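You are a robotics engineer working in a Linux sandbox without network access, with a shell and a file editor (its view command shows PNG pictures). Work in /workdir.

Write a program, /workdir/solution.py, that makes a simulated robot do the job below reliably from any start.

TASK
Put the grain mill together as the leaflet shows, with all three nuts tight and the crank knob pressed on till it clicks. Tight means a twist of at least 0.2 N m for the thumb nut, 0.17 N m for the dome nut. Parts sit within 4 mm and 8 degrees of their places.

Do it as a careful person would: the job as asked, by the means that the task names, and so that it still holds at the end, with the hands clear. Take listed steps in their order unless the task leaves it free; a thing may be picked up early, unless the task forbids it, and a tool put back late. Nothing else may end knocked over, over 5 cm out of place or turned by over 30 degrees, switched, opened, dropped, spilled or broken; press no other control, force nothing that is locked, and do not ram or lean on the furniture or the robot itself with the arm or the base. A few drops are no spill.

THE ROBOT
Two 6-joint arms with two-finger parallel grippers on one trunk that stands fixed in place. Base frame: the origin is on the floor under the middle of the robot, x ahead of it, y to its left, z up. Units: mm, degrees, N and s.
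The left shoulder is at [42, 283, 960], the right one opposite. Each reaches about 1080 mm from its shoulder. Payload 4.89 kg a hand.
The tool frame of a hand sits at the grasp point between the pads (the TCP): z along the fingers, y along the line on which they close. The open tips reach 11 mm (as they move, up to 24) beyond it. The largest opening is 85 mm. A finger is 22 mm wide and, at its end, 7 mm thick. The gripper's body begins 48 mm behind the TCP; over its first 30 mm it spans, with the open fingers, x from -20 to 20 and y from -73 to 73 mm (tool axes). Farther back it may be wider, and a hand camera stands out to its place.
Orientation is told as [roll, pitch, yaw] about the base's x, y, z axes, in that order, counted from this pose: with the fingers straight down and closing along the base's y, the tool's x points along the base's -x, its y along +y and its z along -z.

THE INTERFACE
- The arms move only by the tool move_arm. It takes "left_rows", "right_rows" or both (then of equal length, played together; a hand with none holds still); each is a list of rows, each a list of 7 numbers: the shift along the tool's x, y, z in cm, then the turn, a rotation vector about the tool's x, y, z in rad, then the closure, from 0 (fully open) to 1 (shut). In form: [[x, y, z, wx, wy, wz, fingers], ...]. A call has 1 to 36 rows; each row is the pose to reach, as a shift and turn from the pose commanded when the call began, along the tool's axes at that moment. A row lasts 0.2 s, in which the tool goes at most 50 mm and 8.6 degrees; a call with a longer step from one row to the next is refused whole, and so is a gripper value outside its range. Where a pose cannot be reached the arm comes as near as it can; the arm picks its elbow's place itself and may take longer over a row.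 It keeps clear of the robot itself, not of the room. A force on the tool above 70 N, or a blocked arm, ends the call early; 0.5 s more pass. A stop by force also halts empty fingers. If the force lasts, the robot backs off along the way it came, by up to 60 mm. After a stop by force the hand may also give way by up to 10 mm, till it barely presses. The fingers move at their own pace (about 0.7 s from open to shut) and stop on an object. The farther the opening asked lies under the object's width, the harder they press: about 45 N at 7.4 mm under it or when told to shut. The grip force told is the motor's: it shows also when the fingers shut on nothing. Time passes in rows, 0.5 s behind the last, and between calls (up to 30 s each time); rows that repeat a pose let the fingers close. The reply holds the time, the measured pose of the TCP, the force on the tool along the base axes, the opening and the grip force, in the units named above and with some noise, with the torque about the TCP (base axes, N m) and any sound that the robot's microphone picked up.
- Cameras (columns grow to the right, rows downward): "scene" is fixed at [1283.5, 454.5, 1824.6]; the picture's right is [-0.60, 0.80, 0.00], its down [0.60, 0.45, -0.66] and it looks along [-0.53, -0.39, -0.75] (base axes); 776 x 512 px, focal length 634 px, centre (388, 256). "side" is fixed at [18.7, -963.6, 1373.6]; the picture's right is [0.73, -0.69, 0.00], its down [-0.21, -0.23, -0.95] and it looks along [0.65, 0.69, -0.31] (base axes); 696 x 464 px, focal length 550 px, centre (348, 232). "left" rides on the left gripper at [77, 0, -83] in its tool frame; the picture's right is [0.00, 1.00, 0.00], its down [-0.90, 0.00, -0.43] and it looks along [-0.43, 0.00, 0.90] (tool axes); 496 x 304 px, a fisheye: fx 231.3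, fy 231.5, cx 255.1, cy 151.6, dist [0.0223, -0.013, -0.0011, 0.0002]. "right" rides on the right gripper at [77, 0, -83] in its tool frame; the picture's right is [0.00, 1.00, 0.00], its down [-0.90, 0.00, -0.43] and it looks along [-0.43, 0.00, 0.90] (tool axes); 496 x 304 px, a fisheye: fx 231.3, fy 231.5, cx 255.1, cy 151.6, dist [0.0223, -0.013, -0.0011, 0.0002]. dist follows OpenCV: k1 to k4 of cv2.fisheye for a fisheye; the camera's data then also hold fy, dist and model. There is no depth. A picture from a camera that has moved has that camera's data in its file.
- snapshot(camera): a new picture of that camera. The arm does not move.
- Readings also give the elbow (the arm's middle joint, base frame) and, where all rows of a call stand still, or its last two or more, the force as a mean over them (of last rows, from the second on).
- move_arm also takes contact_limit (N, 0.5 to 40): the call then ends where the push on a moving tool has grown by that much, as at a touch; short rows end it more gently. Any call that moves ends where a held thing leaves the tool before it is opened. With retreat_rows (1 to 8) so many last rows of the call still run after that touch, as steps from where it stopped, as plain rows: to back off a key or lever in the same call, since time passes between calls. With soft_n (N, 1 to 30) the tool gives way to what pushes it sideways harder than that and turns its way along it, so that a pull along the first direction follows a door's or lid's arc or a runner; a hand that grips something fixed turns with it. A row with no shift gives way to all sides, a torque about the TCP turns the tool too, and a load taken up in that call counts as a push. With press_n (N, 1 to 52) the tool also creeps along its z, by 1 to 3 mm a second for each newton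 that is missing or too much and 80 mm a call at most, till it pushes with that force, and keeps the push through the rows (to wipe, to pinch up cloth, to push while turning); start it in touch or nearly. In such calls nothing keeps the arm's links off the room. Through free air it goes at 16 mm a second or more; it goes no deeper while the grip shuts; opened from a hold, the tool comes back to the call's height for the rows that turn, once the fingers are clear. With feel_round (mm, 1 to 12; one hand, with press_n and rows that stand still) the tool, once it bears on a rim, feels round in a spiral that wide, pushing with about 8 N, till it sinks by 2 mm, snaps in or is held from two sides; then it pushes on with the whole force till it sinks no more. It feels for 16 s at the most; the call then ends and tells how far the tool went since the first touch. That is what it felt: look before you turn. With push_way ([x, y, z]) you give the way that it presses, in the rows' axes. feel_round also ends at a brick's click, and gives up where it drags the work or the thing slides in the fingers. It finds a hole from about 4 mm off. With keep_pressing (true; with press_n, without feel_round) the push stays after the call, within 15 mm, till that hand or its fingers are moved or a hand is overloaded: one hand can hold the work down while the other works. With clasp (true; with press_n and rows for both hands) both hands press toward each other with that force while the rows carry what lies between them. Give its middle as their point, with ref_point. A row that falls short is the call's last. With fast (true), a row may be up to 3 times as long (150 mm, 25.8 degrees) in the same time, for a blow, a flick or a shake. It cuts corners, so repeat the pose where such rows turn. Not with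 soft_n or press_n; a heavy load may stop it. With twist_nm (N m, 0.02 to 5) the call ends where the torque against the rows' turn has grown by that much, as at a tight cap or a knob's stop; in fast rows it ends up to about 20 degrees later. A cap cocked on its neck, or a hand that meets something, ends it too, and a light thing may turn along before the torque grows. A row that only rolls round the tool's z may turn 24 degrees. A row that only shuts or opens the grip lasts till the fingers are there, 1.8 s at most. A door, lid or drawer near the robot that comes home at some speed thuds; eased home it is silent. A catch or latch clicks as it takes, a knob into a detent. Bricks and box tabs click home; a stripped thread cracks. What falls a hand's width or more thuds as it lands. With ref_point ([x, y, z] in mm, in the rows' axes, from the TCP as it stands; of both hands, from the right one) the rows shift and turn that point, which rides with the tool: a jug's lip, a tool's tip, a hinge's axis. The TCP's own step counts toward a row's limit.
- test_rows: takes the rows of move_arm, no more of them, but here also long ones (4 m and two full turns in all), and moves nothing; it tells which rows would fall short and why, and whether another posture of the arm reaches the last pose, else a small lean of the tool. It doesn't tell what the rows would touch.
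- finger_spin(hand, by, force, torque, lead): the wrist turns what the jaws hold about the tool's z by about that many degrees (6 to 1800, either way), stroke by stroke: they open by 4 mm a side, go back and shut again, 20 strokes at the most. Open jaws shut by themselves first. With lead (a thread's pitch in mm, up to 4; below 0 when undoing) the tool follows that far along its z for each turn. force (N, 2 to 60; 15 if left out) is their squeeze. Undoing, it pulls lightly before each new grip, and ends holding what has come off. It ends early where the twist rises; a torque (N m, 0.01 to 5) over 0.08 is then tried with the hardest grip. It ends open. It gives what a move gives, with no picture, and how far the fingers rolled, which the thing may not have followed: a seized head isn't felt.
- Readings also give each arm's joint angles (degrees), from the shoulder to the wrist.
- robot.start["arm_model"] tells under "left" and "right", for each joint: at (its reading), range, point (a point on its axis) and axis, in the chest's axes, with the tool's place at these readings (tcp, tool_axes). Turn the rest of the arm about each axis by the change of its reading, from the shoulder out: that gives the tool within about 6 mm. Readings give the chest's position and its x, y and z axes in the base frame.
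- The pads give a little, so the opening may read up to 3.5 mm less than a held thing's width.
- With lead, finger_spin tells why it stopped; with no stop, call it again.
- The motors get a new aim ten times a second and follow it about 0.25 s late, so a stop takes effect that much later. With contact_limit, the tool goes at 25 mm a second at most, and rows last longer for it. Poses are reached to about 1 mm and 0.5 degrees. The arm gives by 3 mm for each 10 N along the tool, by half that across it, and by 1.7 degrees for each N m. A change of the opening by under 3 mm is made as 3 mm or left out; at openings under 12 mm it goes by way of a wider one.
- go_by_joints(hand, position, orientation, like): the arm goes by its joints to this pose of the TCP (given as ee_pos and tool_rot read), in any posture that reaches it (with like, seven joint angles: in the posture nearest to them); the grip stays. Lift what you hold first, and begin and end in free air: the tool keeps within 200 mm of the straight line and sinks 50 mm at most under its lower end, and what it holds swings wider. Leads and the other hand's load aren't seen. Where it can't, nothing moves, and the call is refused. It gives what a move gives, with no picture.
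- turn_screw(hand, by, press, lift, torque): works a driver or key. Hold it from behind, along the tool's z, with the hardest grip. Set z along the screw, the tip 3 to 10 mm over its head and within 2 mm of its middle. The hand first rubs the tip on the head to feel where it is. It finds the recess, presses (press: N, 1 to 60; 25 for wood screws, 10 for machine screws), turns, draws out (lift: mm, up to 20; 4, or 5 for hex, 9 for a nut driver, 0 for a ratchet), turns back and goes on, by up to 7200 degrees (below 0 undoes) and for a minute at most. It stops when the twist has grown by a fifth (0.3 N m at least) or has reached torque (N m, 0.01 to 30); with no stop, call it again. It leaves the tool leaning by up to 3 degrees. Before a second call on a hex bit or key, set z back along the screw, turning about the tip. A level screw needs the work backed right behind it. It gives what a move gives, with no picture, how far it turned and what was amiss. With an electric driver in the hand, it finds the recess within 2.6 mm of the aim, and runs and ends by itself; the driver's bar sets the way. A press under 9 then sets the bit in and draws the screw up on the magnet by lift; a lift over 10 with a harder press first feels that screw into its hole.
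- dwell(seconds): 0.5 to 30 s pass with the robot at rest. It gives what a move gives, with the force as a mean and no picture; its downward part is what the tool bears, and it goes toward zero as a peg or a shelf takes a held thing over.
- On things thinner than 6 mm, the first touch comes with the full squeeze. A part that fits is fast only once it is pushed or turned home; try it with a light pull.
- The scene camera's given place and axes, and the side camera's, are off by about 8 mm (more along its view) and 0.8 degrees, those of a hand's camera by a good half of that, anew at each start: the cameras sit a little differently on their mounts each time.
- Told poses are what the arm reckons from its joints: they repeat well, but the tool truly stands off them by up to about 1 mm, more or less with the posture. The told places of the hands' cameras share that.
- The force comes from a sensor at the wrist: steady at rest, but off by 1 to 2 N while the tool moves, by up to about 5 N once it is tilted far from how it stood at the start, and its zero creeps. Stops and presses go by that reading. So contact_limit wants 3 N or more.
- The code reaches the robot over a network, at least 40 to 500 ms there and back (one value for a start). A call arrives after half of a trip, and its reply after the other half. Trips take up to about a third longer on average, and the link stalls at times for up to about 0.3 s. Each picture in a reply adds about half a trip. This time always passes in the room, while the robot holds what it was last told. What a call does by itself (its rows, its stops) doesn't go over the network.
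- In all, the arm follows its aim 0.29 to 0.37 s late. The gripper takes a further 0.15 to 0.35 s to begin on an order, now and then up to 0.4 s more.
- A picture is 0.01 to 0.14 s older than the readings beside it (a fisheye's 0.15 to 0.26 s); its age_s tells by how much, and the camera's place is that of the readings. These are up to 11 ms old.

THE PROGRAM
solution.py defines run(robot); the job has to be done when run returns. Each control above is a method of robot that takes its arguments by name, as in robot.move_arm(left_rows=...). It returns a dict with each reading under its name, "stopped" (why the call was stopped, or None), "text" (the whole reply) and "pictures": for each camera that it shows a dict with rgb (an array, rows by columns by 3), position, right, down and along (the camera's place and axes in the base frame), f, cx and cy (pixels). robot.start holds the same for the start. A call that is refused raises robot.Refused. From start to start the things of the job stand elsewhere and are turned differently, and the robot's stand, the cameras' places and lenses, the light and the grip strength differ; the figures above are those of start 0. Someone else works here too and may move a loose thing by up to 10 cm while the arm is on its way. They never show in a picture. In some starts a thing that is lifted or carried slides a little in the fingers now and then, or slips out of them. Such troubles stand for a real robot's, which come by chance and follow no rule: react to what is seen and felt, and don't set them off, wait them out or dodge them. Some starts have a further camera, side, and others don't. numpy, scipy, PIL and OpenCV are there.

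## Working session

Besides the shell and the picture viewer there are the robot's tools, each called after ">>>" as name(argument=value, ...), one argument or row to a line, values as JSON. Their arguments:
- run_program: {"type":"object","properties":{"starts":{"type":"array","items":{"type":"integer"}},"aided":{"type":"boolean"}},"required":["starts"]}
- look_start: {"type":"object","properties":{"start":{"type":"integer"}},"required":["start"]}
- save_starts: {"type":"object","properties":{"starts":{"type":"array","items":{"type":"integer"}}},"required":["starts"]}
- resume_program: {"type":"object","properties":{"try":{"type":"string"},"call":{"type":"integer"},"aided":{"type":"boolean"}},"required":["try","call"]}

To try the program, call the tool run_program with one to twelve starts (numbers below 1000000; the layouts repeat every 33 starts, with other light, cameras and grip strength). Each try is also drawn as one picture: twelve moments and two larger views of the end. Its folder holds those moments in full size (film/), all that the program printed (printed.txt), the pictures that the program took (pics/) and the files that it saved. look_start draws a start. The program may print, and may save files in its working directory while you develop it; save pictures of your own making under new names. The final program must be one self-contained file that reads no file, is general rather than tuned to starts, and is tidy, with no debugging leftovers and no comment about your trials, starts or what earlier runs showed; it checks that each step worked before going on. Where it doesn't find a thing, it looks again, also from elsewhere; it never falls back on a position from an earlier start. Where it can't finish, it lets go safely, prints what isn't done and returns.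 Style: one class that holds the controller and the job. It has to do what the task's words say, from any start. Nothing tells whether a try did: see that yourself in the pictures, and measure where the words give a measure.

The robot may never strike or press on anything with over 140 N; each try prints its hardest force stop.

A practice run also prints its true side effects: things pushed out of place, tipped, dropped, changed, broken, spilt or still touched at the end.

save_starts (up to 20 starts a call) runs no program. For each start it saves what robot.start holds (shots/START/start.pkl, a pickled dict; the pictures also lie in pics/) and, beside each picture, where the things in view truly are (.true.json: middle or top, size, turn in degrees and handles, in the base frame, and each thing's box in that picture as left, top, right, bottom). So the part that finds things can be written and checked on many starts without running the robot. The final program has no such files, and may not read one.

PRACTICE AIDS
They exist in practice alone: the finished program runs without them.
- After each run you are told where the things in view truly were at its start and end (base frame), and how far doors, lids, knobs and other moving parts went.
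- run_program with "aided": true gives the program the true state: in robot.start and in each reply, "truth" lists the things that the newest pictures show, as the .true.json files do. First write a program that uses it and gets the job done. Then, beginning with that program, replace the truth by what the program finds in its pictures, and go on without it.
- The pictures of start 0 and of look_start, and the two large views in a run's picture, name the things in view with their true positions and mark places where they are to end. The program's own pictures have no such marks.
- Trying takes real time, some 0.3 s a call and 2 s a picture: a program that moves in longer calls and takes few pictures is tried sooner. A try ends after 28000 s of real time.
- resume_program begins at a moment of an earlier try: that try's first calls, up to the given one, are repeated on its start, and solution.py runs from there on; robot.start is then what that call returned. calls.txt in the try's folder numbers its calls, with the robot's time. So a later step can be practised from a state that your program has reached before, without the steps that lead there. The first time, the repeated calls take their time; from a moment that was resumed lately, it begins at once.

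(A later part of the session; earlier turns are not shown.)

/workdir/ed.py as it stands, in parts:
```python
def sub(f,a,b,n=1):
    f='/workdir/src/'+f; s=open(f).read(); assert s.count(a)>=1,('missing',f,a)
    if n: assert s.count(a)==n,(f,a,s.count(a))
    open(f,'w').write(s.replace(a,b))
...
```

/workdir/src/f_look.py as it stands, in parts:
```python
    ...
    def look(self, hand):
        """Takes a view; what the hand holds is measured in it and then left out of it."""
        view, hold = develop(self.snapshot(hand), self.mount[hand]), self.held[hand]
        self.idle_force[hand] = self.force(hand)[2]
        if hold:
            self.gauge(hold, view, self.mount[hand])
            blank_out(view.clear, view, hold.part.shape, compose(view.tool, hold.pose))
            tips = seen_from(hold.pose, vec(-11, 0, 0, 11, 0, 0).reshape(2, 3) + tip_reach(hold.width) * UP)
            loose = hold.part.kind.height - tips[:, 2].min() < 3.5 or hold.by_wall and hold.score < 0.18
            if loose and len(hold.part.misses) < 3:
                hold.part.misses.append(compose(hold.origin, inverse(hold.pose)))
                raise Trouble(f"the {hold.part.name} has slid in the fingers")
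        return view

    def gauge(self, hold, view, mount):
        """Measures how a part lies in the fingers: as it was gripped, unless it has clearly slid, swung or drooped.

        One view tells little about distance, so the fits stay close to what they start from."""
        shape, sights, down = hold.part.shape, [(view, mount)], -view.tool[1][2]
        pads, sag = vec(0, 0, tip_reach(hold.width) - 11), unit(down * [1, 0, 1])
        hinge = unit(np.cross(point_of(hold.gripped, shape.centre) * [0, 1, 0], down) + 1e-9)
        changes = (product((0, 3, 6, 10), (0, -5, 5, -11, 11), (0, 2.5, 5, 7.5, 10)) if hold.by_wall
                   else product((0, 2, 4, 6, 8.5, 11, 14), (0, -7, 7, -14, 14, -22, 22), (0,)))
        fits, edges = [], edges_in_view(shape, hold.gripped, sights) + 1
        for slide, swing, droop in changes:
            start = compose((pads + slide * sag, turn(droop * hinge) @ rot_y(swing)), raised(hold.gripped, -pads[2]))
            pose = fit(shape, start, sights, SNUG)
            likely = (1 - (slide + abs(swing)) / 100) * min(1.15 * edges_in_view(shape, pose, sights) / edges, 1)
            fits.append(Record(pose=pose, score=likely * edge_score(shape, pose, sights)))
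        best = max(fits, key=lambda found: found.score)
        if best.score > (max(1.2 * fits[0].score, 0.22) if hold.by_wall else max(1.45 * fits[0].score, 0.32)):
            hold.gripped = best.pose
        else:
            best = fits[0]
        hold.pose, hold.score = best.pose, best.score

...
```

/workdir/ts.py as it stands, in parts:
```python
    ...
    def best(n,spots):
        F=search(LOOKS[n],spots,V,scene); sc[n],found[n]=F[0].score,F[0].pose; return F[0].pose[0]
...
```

```bash
cd /workdir && python3 - <<'E'
from ed import *
sub('src/f_look.py','''        if best.score > (max(1.2 * fits[0].score, 0.22) if hold.by_wall else max(1.45 * fits[0].score, 0.32)):''','''        if best.score > max((1.2 if hold.by_wall else 1.45) * fits[0].score, 0.22):''')
sub('src/f_look.py','''            loose = hold.part.kind.height - tips[:, 2].min() < 3.5 or hold.by_wall and hold.score < 0.18
''','''            loose = hold.part.kind.height - tips[:, 2].min() < 3.5 or hold.score < 0.18
''')
E
cat ed.py; git -C /workdir status 2>/dev/null | head -2; cat src/a_geom.py src/c_see.py
```

```text
def sub(f,a,b,n=1):
    f='/workdir/src/'+f; s=open(f).read(); assert s.count(a)>=1,('missing',f,a)
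    if n: assert s.count(a)==n,(f,a,s.count(a))
    open(f,'w').write(s.replace(a,b))
def method(f,name,new):
    """replace a whole def (method or function) by new text"""
    import re
    f='/workdir/src/'+f; L=open(f).read().split('\n')
    i=[k for k,l in enumerate(L) if re.match(r'\s*def '+name+r'\(',l)]; assert len(i)==1,(name,i); i=i[0]
    ind=len(L[i])-len(L[i].lstrip()); j=i+1
    while j<len(L) and (not L[j].strip() or len(L[j])-len(L[j].lstrip())>ind): j+=1
    while not L[j-1].strip(): j-=1
    if L[i-1].strip().startswith('@'): i-=1
    L[i:j]=new.strip('\n').split('\n') if new.strip() else []
    if not new.strip() and not L[i-1].strip() and i<len(L) and not L[i].strip(): del L[i]
    open(f,'w').write('\n'.join(L))
"""Assembles the hand grain mill with two arms, seeing through the hand cameras."""
from itertools import product
from types import SimpleNamespace as Record

import cv2
import numpy as np
from scipy.optimize import least_squares, linear_sum_assignment
from scipy.spatial.transform import Rotation

# Units: mm, N, degrees. A pose is a pair (position, rotation matrix).
COUNTER = 915.0
MAT = COUNTER + 8
SIDE = {"left": 1, "right": -1}
OTHER = {"left": "right", "right": "left"}
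UP = np.array([0.0, 0.0, 1.0])
DOWN = np.diag([-1.0, 1.0, -1.0])
FULL_OPENING = 85.3
ARM_SPAN = 812.0
PARKED = {hand: (np.array([420.0, 490 * side, 1180]), DOWN) for hand, side in SIDE.items()}


# ---------------------------------------------------------------- geometry

def vec(*values):
    return np.array(values, float)


def unit(v):
    return v / np.maximum(np.linalg.norm(v, axis=-1, keepdims=True), 1e-9)


def turn(vector):
    """Rotation matrices of rotation vectors given in degrees."""
    vector = np.asarray(vector, float)
    flat = Rotation.from_rotvec(vector.reshape(-1, 3), degrees=True).as_matrix()
    return flat.reshape(vector.shape + (3,))


def turn_of(matrix):
    return Rotation.from_matrix(matrix).as_rotvec(degrees=True)


def rot_y(angle):
    return turn(np.multiply.outer(angle, [0, 1, 0]))


def rot_z(angle):
    return turn(np.multiply.outer(angle, UP))


def wrap(angle, period=360):
    return (angle + period / 2) % period - period / 2


def apply(matrix, v):
    return np.einsum("...ij,...j->...i", matrix, v)


def compose(a, b):
    return a[0] + apply(a[1], b[0]), a[1] @ b[1]


def inverse(pose):
    back = np.swapaxes(pose[1], -1, -2)
    return -apply(back, pose[0]), back


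def raised(pose, height):
    return pose[0] + np.multiply.outer(height, UP), pose[1]


def carried(pose, points):
    """Points of a frame in the frame's parent; both may be stacks."""
    return pose[0][..., None, :] + points @ np.swapaxes(pose[1], -1, -2)


def slant(matrix):
    """Angle between a frame's z and the vertical, upward."""
    return np.degrees(np.arccos(np.clip(matrix[..., 2, 2], -1, 1)))


def angle_between(a, b):
    return np.degrees(np.arccos(np.clip((unit(a) * unit(b)).sum(-1), -1, 1)))


def split_turn(matrix):
    """Splits a rotation into a yaw, followed by a tilt (a level rotation vector)."""
    tilt = unit(np.cross(UP, matrix[:, 2])) * slant(matrix)
    rest = turn(-tilt) @ matrix
    return np.degrees(np.arctan2(rest[1, 0], rest[0, 0])), tilt


def yaw_of(matrix):
    return split_turn(matrix)[0]


def levelled(pose):
    """The same pose of a round thing, spun about its own z till its y is level."""
    x, y, _ = pose[1][:, 2]
    return pose[0], rot_z(np.degrees(np.arctan2(y, x))) @ rot_y(slant(pose[1]))


def spun(poses, spins):
    """A stack of the poses, each spun about its own z by each of the angles."""
    return (np.repeat([pose[0] for pose in poses], len(spins), 0), np.vstack([pose[1] @ rot_z(spins) for pose in poses]))


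def placed(x=0.0, y=0.0, z=0.0, yaw=0.0):
    return vec(x, y, z), rot_z(yaw)


def point_of(pose, point):
    return pose[0] + pose[1] @ np.asarray(point, float)


def circle(radius, height, count):
    angle = np.arange(count) * 2 * np.pi / count
    return np.column_stack([radius * np.cos(angle), radius * np.sin(angle), np.full(count, float(height))])


# ---------------------------------------------------------------- the arms

def arm_posture(hand, pose):
    """Inverse kinematics: how far the arm is stretched, its wrist's angles and joints' places."""
    side, (position, matrix) = SIDE[hand], pose
    shoulder = vec(60, 420 * side, 960)
    along = matrix[..., 2]
    wrist = position - 242 * along
    x, y = np.moveaxis((wrist - shoulder)[..., :2], -1, 0)
    heading = np.arctan2(y, x) + side * np.arcsin(np.minimum(133.3 / np.hypot(x, y), 1))
    normal = np.stack([-np.sin(heading), np.cos(heading), 0 * heading], -1)
    link = unit(np.cross(along, normal))
    inner = wrist - 100 * link
    forearm = inner + 133.3 * side * normal
    roll = np.arctan2((link * matrix[..., 1]).sum(-1), -(link * matrix[..., 0]).sum(-1))
    return Record(span=np.linalg.norm(forearm - shoulder, axis=-1), roll=np.degrees(roll),
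                  skew=np.degrees(np.arcsin(np.clip((along * normal).sum(-1), -1, 1))),
                  pitch=np.degrees(np.arcsin(link[..., 2])),
                  joints=np.stack([wrist, inner, forearm], -2))


def reach_margin(hand, pose):
    """Room, in about mm, between a tool pose and the arm's limits or the other, parked hand; below zero it is out of reach."""
    arm = arm_posture(hand, pose)
    apart = np.linalg.norm((np.concatenate([pose[0][..., None, :], arm.joints], -2) - PARKED[OTHER[hand]][0])[..., :2], axis=-1)
    return np.min([ARM_SPAN - arm.span, arm.span - 330, 2 * (170 - abs(arm.roll)),
                   2 * (66 - abs(arm.skew)), 2 * (arm.pitch + 55), apart.min(-1) - 210], axis=0)


def nearer_hand(point):
    return "left" if point[1] > 0 else "right"


def tip_reach(opening):
    """How far the fingertips stand beyond the TCP."""
    return np.sqrt(57.15 ** 2 - (opening / 2 - 5.6) ** 2) - 32.5


def closure_for(opening):
    return float(np.clip(1 - opening / FULL_OPENING, 0, 1))


def upright(hand, tips, opening, roll):
    """The tool pose that points straight down with the fingertips at a point and the wrist rolled so."""
    position = tips + tip_reach(opening) * UP
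    return position, DOWN @ rot_z(roll - arm_posture(hand, (position, DOWN)).roll)


def strain(matrices):
    """How awkward it is to pick something up with the tool leaning so, or with one finger lower than the other."""
    return (slant(matrices @ DOWN) / 40) ** 2 + (matrices[..., 2, 1] / 0.14) ** 2


def backed_off(pose, distance):
    """A tool pose drawn up from a grip, in the plane between the fingers."""
    return pose[0] + distance * unit(UP - pose[1][:, 1] * pose[1][2, 1]), pose[1]


def gripper_balls(opening):
    """The gripper as balls (x, y, z, radius) in the tool frame; the first twelve are the fingertips."""
    half, tip = opening / 2, tip_reach(opening)
    swing = 0.585 - np.arcsin((half - 5.6) / 57.15)
    corner = vec(30.6 + 32 * np.cos(swing), -83.4 + 32 * np.sin(swing))
    side = [(x, half + 3.5, tip - z, 3.5) for x in (-8, 0, 8) for z in (3.2, 9)]
    tips = len(side)
    side += [(x, half + 5.3, tip - z, 5.3) for x in (-6, 6) for z in (16, 24, 32)]
    side += [(x, half + 14, tip - 42, 8) for x in (-6, 6)]
    side += [(x, y, z, 6) for x in (-13.5, 13.5) for y, z in np.linspace((12.7, -77), (half + 7, tip - 44), 6)]
    side += [(x, y, z, 9) for x in (-5, 5) for y, z in np.linspace((half + 24, tip - 52), corner, 4)]
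    side += [(x, y, -54, 6) for x in (-14, 14) for y in (6, 18)]
    side += [(0, y, -z, 20) for y in (8, 22) for z in (68, 85, 100)]
    side = np.array(side, float)
    mirror = side * [1, -1, 1, 1]
    body = [(0, 0, -z, 43) for z in (128, 155, 185, 215)]
    body += [(-40, 0, -97, 21), (-40, 0, -112, 21), (83, 0, -100, 27), (55, 0, -118, 15)]
    return np.vstack([side[:tips], mirror[:tips], side[tips:], mirror[tips:], body])


def hand_balls(hand, pose, balls):
    """Centres and radii of the tool's balls and the wrist's housings at these tool poses."""
    centres = np.concatenate([carried(pose, balls[:, :3]), arm_posture(hand, pose).joints], -2)
    return centres, np.append(balls[:, 3], [58, 58, 58])


# ---------------------------------------------------------------- obstacles

def block(centre, top, half=(0, 0), yaw=0, radius=0, hollow=0):
    """An upright prism that is solid below its top: a box, a disc or a ring."""
    ring, wall = ((radius + hollow) / 2, (radius - hollow) / 2) if hollow else (0, radius)
    return [centre[0], centre[1], np.radians(yaw), half[0], half[1], ring, wall, top]


COUNTER_BLOCK = block((700, 0), COUNTER, half=(2000, 2000), radius=5)


def block_offsets(blocks, centres):
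    """For each point and block, the level distance to the block and the height over its top."""
    x, y, yaw, half_x, half_y, ring, wall, top = np.asarray(blocks, np.float32).T
    centres = centres.astype(np.float32)
    dx, dy = centres[..., :1] - x, centres[..., 1:2] - y
    u = np.maximum(abs(dx * np.cos(yaw) + dy * np.sin(yaw)) - half_x, 0)
    v = np.maximum(abs(dy * np.cos(yaw) - dx * np.sin(yaw)) - half_y, 0)
    return abs(np.sqrt(u * u + v * v) - ring) - wall, centres[..., 2:] - top


def gaps(blocks, centres, radii):
    """Each ball's distance to the nearest block."""
    aside, above = block_offsets(blocks, centres)
    outside = np.sqrt(np.maximum(aside, 0) ** 2 + np.maximum(above, 0) ** 2)
    return (outside + np.minimum(np.maximum(aside, above), 0)).min(-1) - radii


def lift_needed(blocks, centres, radii):
    """How far a set of balls must rise (or may sink) to clear all blocks."""
    aside, above = block_offsets(blocks, centres)
    room = radii[:, None] ** 2 - np.maximum(aside, 0) ** 2
    return np.where(room > 0, np.sqrt(np.maximum(room, 0)) - above, -1e4).max((-2, -1))


# ---------------------------------------------------------------- the hand cameras
# A camera's frame has x to the picture's right, y down and z along its view.

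EYE = (vec(77, 0, -83), turn((0, -25.46, 0)) @ rot_z(90))
SIGHT = vec(-0.37, 0, 0.929)
PAD_STRIP = vec(11, 46.7, -26.5)
SURVEY_HEIGHT = COUNTER + 250
WORK_PLACE = np.array([[580.0, -220], [830, 180]])
SURVEY = [{"right": (620, -330, 0), "left": (640, 130, 0)}, {"right": (720, -330, -60), "left": (720, 160, -60)},
          {"right": (770, -210, 0), "left": (780, 330, 0)}, {"right": (690, -190, 60), "left": (690, 360, 60)},
          {"right": (620, -90, 0), "left": (620, 470, 0)}, {"right": (710, -30, -60), "left": (720, 560, -60)}]


def told_eye(picture):
    axes = np.column_stack([picture["right"], picture["down"], picture["along"]])
    return vec(*picture["position"]), Rotation.from_matrix(axes).as_matrix()


def new_view(picture, tool, opening):
    lens = Record(focal=vec(picture["f"], picture["fy"]), centre=vec(picture["cx"], picture["cy"]),
                  bend=np.append(picture["dist"][::-1], 1))
    return Record(rgb=np.asarray(picture["rgb"], np.uint8), lens=lens, tool=tool, opening=opening)


def seen_from(eye, points):
    return (points - eye[0]) @ eye[1]


def to_pixels(lens, eye, points):
    local = seen_from(eye, points)
    aside = np.hypot(local[..., 0], local[..., 1]) + 1e-9
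    angle = np.arctan2(aside, local[..., 2])
    bent = np.where(angle < 1.4, angle * np.polyval(lens.bend, angle ** 2), 9)
    return local[..., :2] * (bent / aside)[..., None] * lens.focal + lens.centre


def sample(image, pixels, mode=cv2.INTER_LINEAR):
    """The image's values at a table of pixel places; zero outside it."""
    return cv2.remap(image, pixels.astype(np.float32), None, mode)


def blur(image, sigma):
    return cv2.GaussianBlur(image, (0, 0), sigma)


def clear_of(view, mount, balls, margin=1.0):
    """Marks the pixels that are not covered by these balls of the tool frame."""
    mask = np.zeros(view.rgb.shape[:2], np.uint8)
    mask[2:-2, 2:-2] = 1
    balls = balls[seen_from(mount, balls[:, :3])[:, 2] > 25]
    radii = view.lens.focal[0] * (balls[:, 3] + margin) / np.linalg.norm(balls[:, :3] - mount[0], axis=1)
    for centre, radius in zip(to_pixels(view.lens, mount, balls[:, :3]), radii):
        cv2.circle(mask, tuple(np.rint(centre).astype(int).tolist()), int(radius + 1), 0, -1)
    return mask


def half_height(profile, peak, step):
    """Where a ridge of the profile has fallen halfway, on one side of its peak."""
    flank = profile[peak::step][:25]
    middle = (flank[0] + flank[8:].min()) / 2
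    k = max(int((flank < middle).argmax()), 1)
    return peak + step * (k - (middle - flank[k]) / max(flank[k - 1] - flank[k], 1e-6))


def pad_marks(views, mount):
    """Rays to the bright sides of the open pads, each with the tool axis and value it has to meet."""
    grey = np.median([view.rgb.mean(2) for view in views], 0).astype(np.float32)
    strip = np.zeros((160, 45), np.float32)
    strip[15:, 10:35] = 1
    marks = []
    for side in (-1, 1):
        def place(row, column):
            return np.stack([PAD_STRIP[0] + 0 * row, side * (28 + column / 5), row / 5 - 44], -1)

        flat = sample(grey, to_pixels(views[0].lens, mount, place(*np.mgrid[:340, :200])), cv2.INTER_CUBIC)
        match = cv2.matchTemplate(flat[10:, 10:-10], strip, cv2.TM_CCOEFF_NORMED)
        row, column = np.array(np.unravel_index(match.argmax(), match.shape)) + (25, 32)
        for at in (row + 25, row + 110):
            profile = flat[at - 15:at + 15].mean(0)
            middle = (half_height(profile, column, 1) + half_height(profile, column, -1)) / 2
            marks.append((seen_from(mount, place(at, middle)), 1, side * PAD_STRIP[1]))
        end = half_height(flat[:, column - 4:column + 5].mean(1), row + 10, -1)
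        marks.append((seen_from(mount, place(end, column)), 2, PAD_STRIP[2]))
    return marks


def speckle_pairs(views, mount, level, reach):
    """Spots of the counter found in two views each: both views' numbers and both rays."""
    grid = np.stack([*np.mgrid[480.0:1060, -600:900], np.full((580, 1500), level)], -1)
    eyes, plans, pairs = [compose(view.tool, mount) for view in views], [], []
    for view, eye in zip(views, eyes):
        pixels = to_pixels(view.lens, eye, grid)
        flat = sample(np.sqrt(view.rgb.mean(2, np.float32)), pixels, cv2.INTER_CUBIC)
        clear = sample(clear_of(view, mount, gripper_balls(view.opening), 3), pixels, cv2.INTER_NEAREST)
        clear[np.linalg.norm((grid - eye[0])[..., :2], axis=-1) > 1.3 * (eye[0][2] - level)] = 0
        plans.append((blur(flat, 1) - blur(flat, 4), cv2.erode(clear, np.ones((29, 29))) > 0))
    for i, j in zip(*np.triu_indices(len(views), 1)):
        for u, v in np.argwhere((plans[i][1] & plans[j][1])[32:-32:16, 32:-32:16]) * 16 + 32:
            wide = 12 + reach
            match = cv2.matchTemplate(plans[j][0][u - wide:u + wide + 1, v - wide:v + wide + 1],
                                      plans[i][0][u - 12:u + 13, v - 12:v + 13], cv2.TM_CCOEFF_NORMED)
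            k, m = np.unravel_index(match.argmax(), match.shape)
            if match[k, m] < 0.75 or min(k, m) == 0 or max(k, m) == 2 * reach:
                continue
            before, after = match[[k - 1, k], [m, m - 1]], match[[k + 1, k], [m, m + 1]]
            bend = 2 * match[k, m] - before - after
            if bend.min() > 0.04:
                shift = np.append(vec(k, m) - reach + (after - before) / 2 / bend, 0)
                pairs.append((i, j, seen_from(eyes[i], grid[u, v]), seen_from(eyes[j], grid[u, v] + shift)))
    return pairs


def calibrate(views):
    """Where the camera truly sits on its hand: its own pads and the counter's speckle have to fit."""
    places, axes = np.array([view.tool[0] for view in views]), np.array([view.tool[1] for view in views])

    def mount_of(guess):
        return compose(EYE, (guess[:3], turn(guess[3:6])))

    def errors(guess, marks, pairs, spread):
        position, matrix = mount = mount_of(guess)
        rays = [(matrix @ ray, axis, value) for ray, axis, value in marks]
        pads = [5 * ((position + ray * (PAD_STRIP[0] - position[0]) / ray[0])[axis] - value) for ray, axis, value in rays]
        rest = np.append(pads, guess / [3, 3, 6, 0.45, 0.45, 0.45, 1])
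        if not pairs:
            return rest
        hits = []
        for index, rays in ((pairs[0], pairs[2]), (pairs[1], pairs[3])):
            origins, matrices = compose((places[index], axes[index]), mount)
            rays = apply(matrices, rays)
            hits.append(origins + rays * ((COUNTER + guess[6] - origins[:, 2]) / rays[:, 2])[:, None])
        gap = (hits[0] - hits[1])[:, :2]
        couple = pairs[0] * len(views) + pairs[1]
        weight = np.minimum(1, 25 / np.bincount(couple)[couple]) / (1 + (gap ** 2).sum(1) / spread ** 2)
        return np.append(rest, gap * np.sqrt(weight)[:, None])

    guess = least_squares(errors, np.zeros(7), args=(pad_marks(views, EYE), None, 0)).x
    marks = pad_marks(views, mount_of(guess))
    for reach, spreads in ((9, (4, 2, 1)), (3, (1,))):
        pairs = [np.array(column) for column in zip(*speckle_pairs(views, mount_of(guess), COUNTER + guess[6], reach))]
        for spread in spreads:
            guess = least_squares(errors, guess, args=(marks, pairs, spread), max_nfev=15).x
    return mount_of(guess)Traceback (most recent call last):
  File "<stdin>", line 2, in <module>
  File "/workdir/ed.py", line 2, in sub
    f='/workdir/src/'+f; s=open(f).read(); assert s.count(a)>=1,('missing',f,a)
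                           ~~~~^^^
FileNotFoundError: [Errno 2] No such file or directory: '/workdir/src/src/f_look.py'
```

```bash
cd /workdir && cat src/c_shape.py src/d_fit.py
```

```text
# ---------------------------------------------------------------- how things look
# A shape is made of turned pieces and convex slabs. It is sampled into edge points
# (place, direction, outward side) and skin points (place, outward side) with their paints.

HERE = (np.zeros(3), np.eye(3))


def turned(paint, *profile, at=(0, 0, 0), tip=(0, 0, 0), lines=()):
    """A solid of revolution; the profile's (r, z) corners run outward, up and back in."""
    return Record(paint=paint, profile=np.array(profile, float), frame=(vec(*at), turn(tip)), lines=lines)


def slab(paint, low, high, corner=0.0, lean=0.0):
    """A box, its upright edges rounded by corner and leaned about y."""
    low, high = vec(*low), vec(*high)
    half, arc = (high - low)[:2] / 2 - corner, np.linspace(0, 90, 4) if corner else [0]
    signs = (1, 1), (-1, 1), (-1, -1), (1, -1)
    outline = np.array([(low + high)[:2] / 2 + half * sign + rot_z(90 * k + angle)[:2, 0] * corner
                        for k, sign in enumerate(signs) for angle in arc])
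    outline = outline[np.linalg.norm(outline - np.roll(outline, 1, 0), axis=1) > 0.01]
    sides = unit(np.cross(np.pad(np.roll(outline, -1, 0) - outline, ((0, 0), (0, 1))), UP))
    return Record(paint=paint, profile=None, outline=outline, low=low[2], high=high[2], sharp=not corner,
                  frame=(np.zeros(3), rot_y(lean)), normals=np.vstack([sides, UP, -UP]),
                  offsets=np.append((sides[:, :2] * outline).sum(1), [high[2], -low[2]]))


def spaced(start, end, step):
    count = max(round(np.linalg.norm(end - start) / step), 1)
    return start + np.outer((np.arange(count) + 0.5) / count, end - start)


def edge_line(start, end, outward, step):
    points = spaced(start, end, step)
    return np.stack(np.broadcast_arrays(points, unit(end - start), unit(outward)), 1)


def edge_ring(radius, height, outward, step, at=(0, 0)):
    spokes = circle(1, 0, max(int(6.3 * radius / step), 8))
    return np.stack([radius * spokes + vec(*at, height), np.cross(UP, spokes), outward[0] * spokes + outward[1] * UP], 1)


def edge_square(half, height, step):
    corners = circle(half * 2 ** 0.5, height, 4) @ rot_z(45)
    return np.vstack([edge_line(corners[k - 1], corners[k], UP, step) for k in range(4)])


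def sample_turned(piece, step):
    starts, ends = piece.profile, np.roll(piece.profile, -1, 0)
    normals = unit((ends - starts)[:, ::-1] * [1, -1])
    piece.cones = starts, ends - starts, normals
    edges = [edge_ring(radius, height, (1, 0), step) for radius, height in piece.lines]
    skin, flanks = [], []
    for start, end, before, normal in zip(starts, ends, np.roll(normals, 1, 0), normals):
        if start[0] and before @ normal < 0.8:
            edges.append(edge_ring(*start, unit(before + normal), step))
        if start[0] or end[0]:
            skin += [edge_ring(*spot, normal, 1.6 * step)[:, ::2] for spot in spaced(start, end, 1.6 * step)]
            flanks += [(*spot, *normal) for spot in spaced(start, end, step) if normal[0] > 0.2]
    piece.flanks = np.array(flanks)
    return np.vstack(edges), np.vstack(skin)


def sample_slab(piece, step):
    edges, skin = [], []
    corners = np.pad(piece.outline, ((0, 0), (0, 1)))
    low, high = piece.low * UP, piece.high * UP
    for start, end, before, normal in zip(corners, np.roll(corners, -1, 0), np.roll(piece.normals[:-2], 1, 0), piece.normals):
        edges += [edge_line(start + low, end + low, normal - UP, step), edge_line(start + high, end + high, normal + UP, step)]
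        if piece.sharp:
            edges.append(edge_line(start + low, start + high, before + normal, step))
    first, last = corners.min(0), corners.max(0)
    for row in spaced(first, vec(first[0], last[1], 0), 2 * step):
        end = vec(last[0], row[1], 0)
        skin += [edge_line(row + level, end + level, side, 2 * step)[:, ::2] for level, side in ((high, UP), (low, -UP))]
    return np.vstack(edges), np.vstack(skin)


def new_shape(step, *pieces, marks=(), centre=None):
    slabs = [piece for piece in pieces if piece.profile is None]

    def buried(points):
        inside = np.zeros(len(points), bool)
        for piece in slabs:
            inside |= (seen_from(piece.frame, points) @ piece.normals.T < piece.offsets).all(-1)
        return inside

    edges, skin, paints = list(marks), [], []
    for piece in pieces:
        lines, spots = (sample_slab if piece.profile is None else sample_turned)(piece, step)
        lines, spots = lines @ piece.frame[1].T, spots @ piece.frame[1].T
        lines[:, 0] += piece.frame[0]
        spots[:, 0] += piece.frame[0]
        spots = spots[~buried(spots[:, 0] + 0.3 * spots[:, 1])]
        if piece.profile is None:
            across = 0.3 * np.cross(lines[:, 1], lines[:, 2])
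            lines = lines[~(buried(lines[:, 0] + across) | buried(lines[:, 0] - across))]
        edges.append(lines)
        skin.append(spots)
        piece.rim = lines[:, 0]
        paints += [piece.paint] * len(spots)
    edges, skin = np.vstack(edges), np.vstack(skin)
    cloud = np.vstack([edges[:, 0], skin[:, 0]])
    return Record(edges=edges, skin=skin, paints=np.array(paints), cloud=cloud, pieces=pieces, screens=pieces, focus=None,
                  centre=vec(*centre) if centre else (cloud.min(0) + cloud.max(0)) / 2, size=np.ptp(cloud, axis=0).max())


def amid(shape, others, focus=None):
    """A shape that others (shape, pose in its frame) partly hide; a focus (point, radius) limits what counts of it."""
    screens = [Record(**{**vars(piece), "frame": compose(pose, piece.frame)}) for other, pose in others for piece in other.pieces]
    return Record(**{**vars(shape), "screens": [*shape.pieces, *screens], "focus": focus})


def hidden(shape, points, eyes):
    """Which points are screened off; a row of points for each eye, all in the shape's frame."""
    covered = np.zeros(points.shape[:2], bool)
    ways = eyes[:, None] - points
    for piece in (piece for piece in shape.screens if piece.profile is None):
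        height = seen_from(piece.frame, points) @ piece.normals.T - piece.offsets
        rate = ways @ piece.frame[1] @ piece.normals.T + 1e-9
        covered |= np.where(rate < 0, -height / rate, 0).max(-1) < np.where(rate > 0, -height / rate, 1).min(-1)
    for piece in (piece for piece in shape.screens if piece.profile is not None):
        (x, y, z), (dx, dy, dz) = (np.moveaxis(a, -1, 0)[..., None]
                                   for a in (seen_from(piece.frame, points), unit(ways) @ piece.frame[1]))
        (r0, z0), (run, rise), (out, up) = (a.T for a in piece.cones)
        level = out * r0 + up * (z0 - z)
        a = out ** 2 * (dx * dx + dy * dy) - (up * dz) ** 2 + 1e-12
        b = out ** 2 * (x * dx + y * dy) + level * up * dz
        root = np.sqrt(np.maximum(b * b - a * (out ** 2 * (x * x + y * y) - level ** 2), 0))
        for far in ((-b - root) / a, (-b + root) / a):
            r, h = np.sqrt((x + far * dx) ** 2 + (y + far * dy) ** 2) - r0, z + far * dz - z0
            along = (r * run + h * rise) / (run ** 2 + rise ** 2)
            covered |= ((far > 0) & (abs(along - 0.5) <= 0.5) & (abs(r * out + h * up) < 0.02)).any(-1)
    return covered


def outline(shape, eyes):
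    """Edge and silhouette points for each eye (in the shape's frame): places, directions, whether they show."""
    edges = [np.broadcast_to(shape.edges, (len(eyes),) + shape.edges.shape)]
    real = [np.ones(edges[0].shape[:2], bool)]
    for piece in (piece for piece in shape.pieces if piece.profile is not None):
        x, y, z = seen_from(piece.frame, eyes).T[..., None]
        radius, height, out, up = piece.flanks.T
        cosine = (radius - up / out * (z - height)) / (np.hypot(x, y) + 1e-6)
        for sign in (-1, 1):
            angle = np.arctan2(y, x) + sign * np.arccos(np.clip(cosine, -1, 1))
            spokes = np.stack([np.cos(angle), np.sin(angle), 0 * angle], -1)
            flank = np.stack([radius[:, None] * spokes + np.outer(height, UP), np.outer(out, UP) - up[:, None] * spokes,
                              out[:, None] * spokes + np.outer(up, UP)], 2) @ piece.frame[1].T
            flank[:, :, 0] += piece.frame[0]
            edges.append(flank)
            real.append(abs(cosine) < 0.95)
    points, directions, outward = np.moveaxis(np.concatenate(edges, 1), 2, 0)
    shown = np.concatenate(real, 1) & (abs((unit(eyes[:, None] - points) * directions).sum(-1)) < 0.96)
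    if shape.focus:
        shown &= np.linalg.norm(points - shape.focus[0], axis=-1) < shape.focus[1]
    return points, directions, shown & ~hidden(shape, points + 0.3 * outward, eyes)


def tube(paint, inner, outer, height, **options):
    return turned(paint, (inner, 0), (outer, 0), (outer, height), (inner, height), **options)


def post(x):
    return tube("steel", 0, 4, 122, at=(x, 0, 75))


SHAPES = {
    "body": new_shape(8, slab("wood", (-75, -75, 54), (75, 75, 75)), slab("wood", (-75, -75, 0), (75, 75, 10)),
                      slab("wood", (-75, -75, 10), (-50, 75, 54)), slab("wood", (50, -75, 10), (75, 75, 54)),
                      slab("wood", (-50, 55, 10), (50, 75, 54)), post(-POST), post(POST),
                      marks=[edge_ring(4.5, 75, (0, 1), 3)]),
    "bed stone": new_shape(4, tube("grey stone", 12.7, 35, 19.8)),
    "spring": new_shape(2, tube("steel", 9, 11.6, 20, lines=[(11.6, z) for z in np.arange(2.3, 18, 2.2)])),
    "runner stone": new_shape(4, tube("pale stone", 0, 35.1, 22), marks=[edge_square(5.25, 22, 2), edge_ring(12, 22, (0, 1), 4)]),
    "spindle": new_shape(4, turned("steel", (0, 0), (2.5, 0), (4.2, 4), (4.2, 37.5), (6.7, 39), (6.7, 57), (5, 58), (5, 163),
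                                   (3.3, 163), (3.3, 177), (0, 177))),
    "feed cone": new_shape(2, turned("black", (5, 0), (14.8, 0), (14.8, 7), (9.1, 21.8), (5, 21.8))),
    "casing": new_shape(5, tube("wood", 39.8, 50, 50)),
    "hopper": new_shape(5, turned("steel", (20, 0), (39, 0), (39, 7), (50, 7), (50, 11), (26, 11), (54, 40), (54.3, 57),
                                  (51.5, 57), (52, 42), (19.7, 8))),
    "bridge": new_shape(4, slab("red", (-75, -12.9, 0), (75, 12.9, 10), 12.9),
                        marks=[edge_ring(r, 10, (0, 1), 2.5, (x, 0)) for x, r in ((-POST, 4.2), (0, 8), (POST, 4.2))]),
    "thumb nut": new_shape(2, turned("brass", (4, 0), (7, 0), (7, 4.3), (12.7, 4.3), (12.7, 14.7), (4, 14.7))),
    "bushing": new_shape(2, turned("copper", (5.3, 0), (7.7, 0), (7.7, 9), (11.8, 9), (11.8, 18.7), (5.3, 18.7))),
    "collar": new_shape(2, tube("white", 5, 10.1, 19.7)),
    "crank": new_shape(4, slab("red", (-11, -11, 0), (101, 11, 8), 11), tube("steel", 0, 4, 22, at=(PIN, 0, 8)),
                       marks=[edge_square(3.5, 8, 2)]),
    "dome nut": new_shape(2, turned("steel", (3, 0), (11.8, 0), (11.8, 14), (10.5, 17.3), (7, 19.8), (3, 20.8), (0, 21), (0, 12),
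                                    lines=[(11.8, 13.2)])),
    "knob": new_shape(2.5, turned("wood", (4, 0), (10.5, 0), (10.5, 24), (14, 28), (15, 34), (14.5, 40), (11, 47), (0, 47),
                                  (0, 22), (4, 22))),
    "tray": new_shape(7, slab("wood", (-55.5, -56.5, 0), (55.5, -47.5, 46)), slab("wood", (-48, -47.5, 0), (48, 76.8, 4)),
                      slab("wood", (-48, -47.5, 4), (-43, 76.8, 40)), slab("wood", (43, -47.5, 4), (48, 76.8, 40)),
                      slab("wood", (-43, 71.2, 4), (43, 76.8, 40)), slab("wood", (-43, -47.5, 4), (43, -42, 40)),
                      tube("brass", 0, 8, 20, at=(0, -56.5, 23), tip=(90, 0, 0))),
    "small board": new_shape(12, slab("felt", (-100, -115, 0), (100, 115, 8), 12)),
    "long board": new_shape(14, slab("felt", (-100, -230, 0), (100, 230, 8), 12), slab("wood", (45, -70, 8), (75, -40, 38))),
    "scale": new_shape(10, slab("black", (0, -82, 3), (215, 82, 18), 15), slab("white", (10, -30, 18), (35, 30, 18.5)),
                       centre=(30, 0, 18)),
    "sponge": new_shape(6, slab("brass", (-47, -32, 0), (47, 32, 24), 8), slab("green", (-47, -32, 24), (47, 32, 32), 8)),
    "leaflet": new_shape(14, slab("white", (3, -428, 2), (314, 0, 3), lean=-57), centre=(15, -20, 30)),
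}


# ---------------------------------------------------------------- fitting shapes to views

PROBES = np.arange(-10, 11) / 2
FAINT = 0.35


def edge_matches(shape, pose, view, eye, spread):
    """For each edge point that shows: its place, its normal per pixel, the picture's edge's offset and strength."""
    points, directions, shown = outline(shape, seen_from(pose, eye[0])[None])
    points, directions = carried(pose, points[shown]), directions[shown] @ pose[1].T
    whole = len(points)
    if whole:
        clear = sample(view.clear, to_pixels(view.lens, eye, points)[None], cv2.INTER_NEAREST)[0] > 0
        points, directions = points[clear], directions[clear]
    if len(points) < 4:
        return None
    rays = points - eye[0]
    pixel = np.linalg.norm(rays, axis=1, keepdims=True) / view.lens.focal[0]
    normals = unit(np.cross(rays, directions))
    probes = points[:, None] + (normals * pixel)[:, None] * PROBES[:, None] * max(spread / 2, 1)
    along = (unit(np.cross(normals, rays)) * pixel)[:, None]
    before, middle, after = (sample(view.shade, to_pixels(view.lens, eye, probes + k * along), cv2.INTER_CUBIC)
                             for k in (-1, 0, 1))
    colours = (before + middle + after) / 3
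    slope = np.linalg.norm(colours[:, 2:] - colours[:, :-2], axis=-1)
    drift = np.linalg.norm(after - before, axis=-1)[:, 2:-2] / 2
    left, peak, right = slope[:, :-2], slope[:, 1:-1], slope[:, 2:]
    offsets = (PROBES[2:-2] + (right - left) / 4 / np.maximum(2 * peak - left - right, 1e-6)) * max(spread / 2, 1)
    strength = np.where((peak >= left) & (peak > right), peak ** 2 / (peak ** 2 + 3 * drift ** 2 + FAINT ** 2), 0)
    best = (strength * peak ** 0.3 * np.exp(-0.5 * (offsets / spread) ** 2)).argmax(1)[:, None]
    offsets, strength = (np.take_along_axis(a, best, 1)[:, 0] for a in (offsets, strength))
    return Record(points=points, normals=normals / pixel, offsets=np.where(strength > 0, offsets, 0), strength=strength,
                  share=len(points) / whole)


def hover_height(shape, pose, scene):
    """How far a shape floats over the ground, or over the shelf that it is nearest to; below zero it is sunk in."""
    cloud = carried(pose, shape.cloud)
    aside, above = block_offsets(scene.ground, cloud)
    height = np.clip(0, above[aside < 1.5].min(), above[aside < -1.5].min())
    aside, above = block_offsets(scene.shelves, cloud)
    return min([height, *np.where(aside < 0, above, height).min(0, initial=height)], key=abs)


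def resting_offset(shape, matrix):
    """Where a shape's origin is, from a spot on the ground, when it rests on that spot turned so."""
    return np.append(-(matrix @ shape.centre)[:2], -(shape.cloud @ matrix[2]).min())


def fit(shape, pose, sights, slack, anchor=None, scene=None, spreads=(2.5, 2, 1.5, 1, 1)):
    """Moves a shape till its edges lie on those of the views, given as pairs (view, eye).

    Slack tells how far (3 shifts, 3 turns) the pose may stray from the anchor, or from resting in the scene."""
    anchor = anchor or pose
    centre, matrix = pose[0] + pose[1] @ shape.centre, pose[1]
    home = anchor[0] + anchor[1] @ shape.centre
    stiffness = np.diag(1 / vec(*slack) ** 2)
    for spread in spreads:
        matches = [edge_matches(shape, (centre - matrix @ shape.centre, matrix), view, eye, spread) for view, eye in sights]
        matches = [match for match in matches if match]
        if not matches:
            break
        rows = np.vstack([np.hstack([m.normals, np.radians(np.cross(m.points - centre, m.normals))]) for m in matches])
        offsets = np.concatenate([m.offsets for m in matches])
        trust = np.concatenate([m.strength * min(1, 50 / len(m.points)) for m in matches]) / 0.4 ** 2
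        if scene:
            home[2] = centre[2] - hover_height(shape, (centre - matrix @ shape.centre, matrix), scene)
        pull = stiffness @ np.append(home - centre, turn_of(anchor[1] @ matrix.T))
        step = np.zeros(6)
        for width in (spread, spread / 1.5, spread / 2):
            weighted = rows.T * trust / (1 + ((offsets - rows @ step) / width) ** 2)
            step = np.linalg.solve(weighted @ rows + stiffness, weighted @ offsets + pull)
        centre, matrix = centre + step[:3], turn(step[3:]) @ matrix
    return centre - matrix @ shape.centre, matrix


def edge_score(shape, pose, sights):
    """The share of a shape's edges that the views bear out."""
    matches = [m for m in (edge_matches(shape, pose, view, eye, 1) for view, eye in sights) if m]
    return (sum(m.share * np.mean(m.strength * np.exp(-0.5 * (m.offsets / 0.7) ** 2)) for m in matches)
            / (sum(m.share for m in matches) + 0.1))


def edges_in_view(shape, pose, sights):
    return sum(len(m.points) for m in (edge_matches(shape, pose, view, eye, 1) for view, eye in sights) if m)
```

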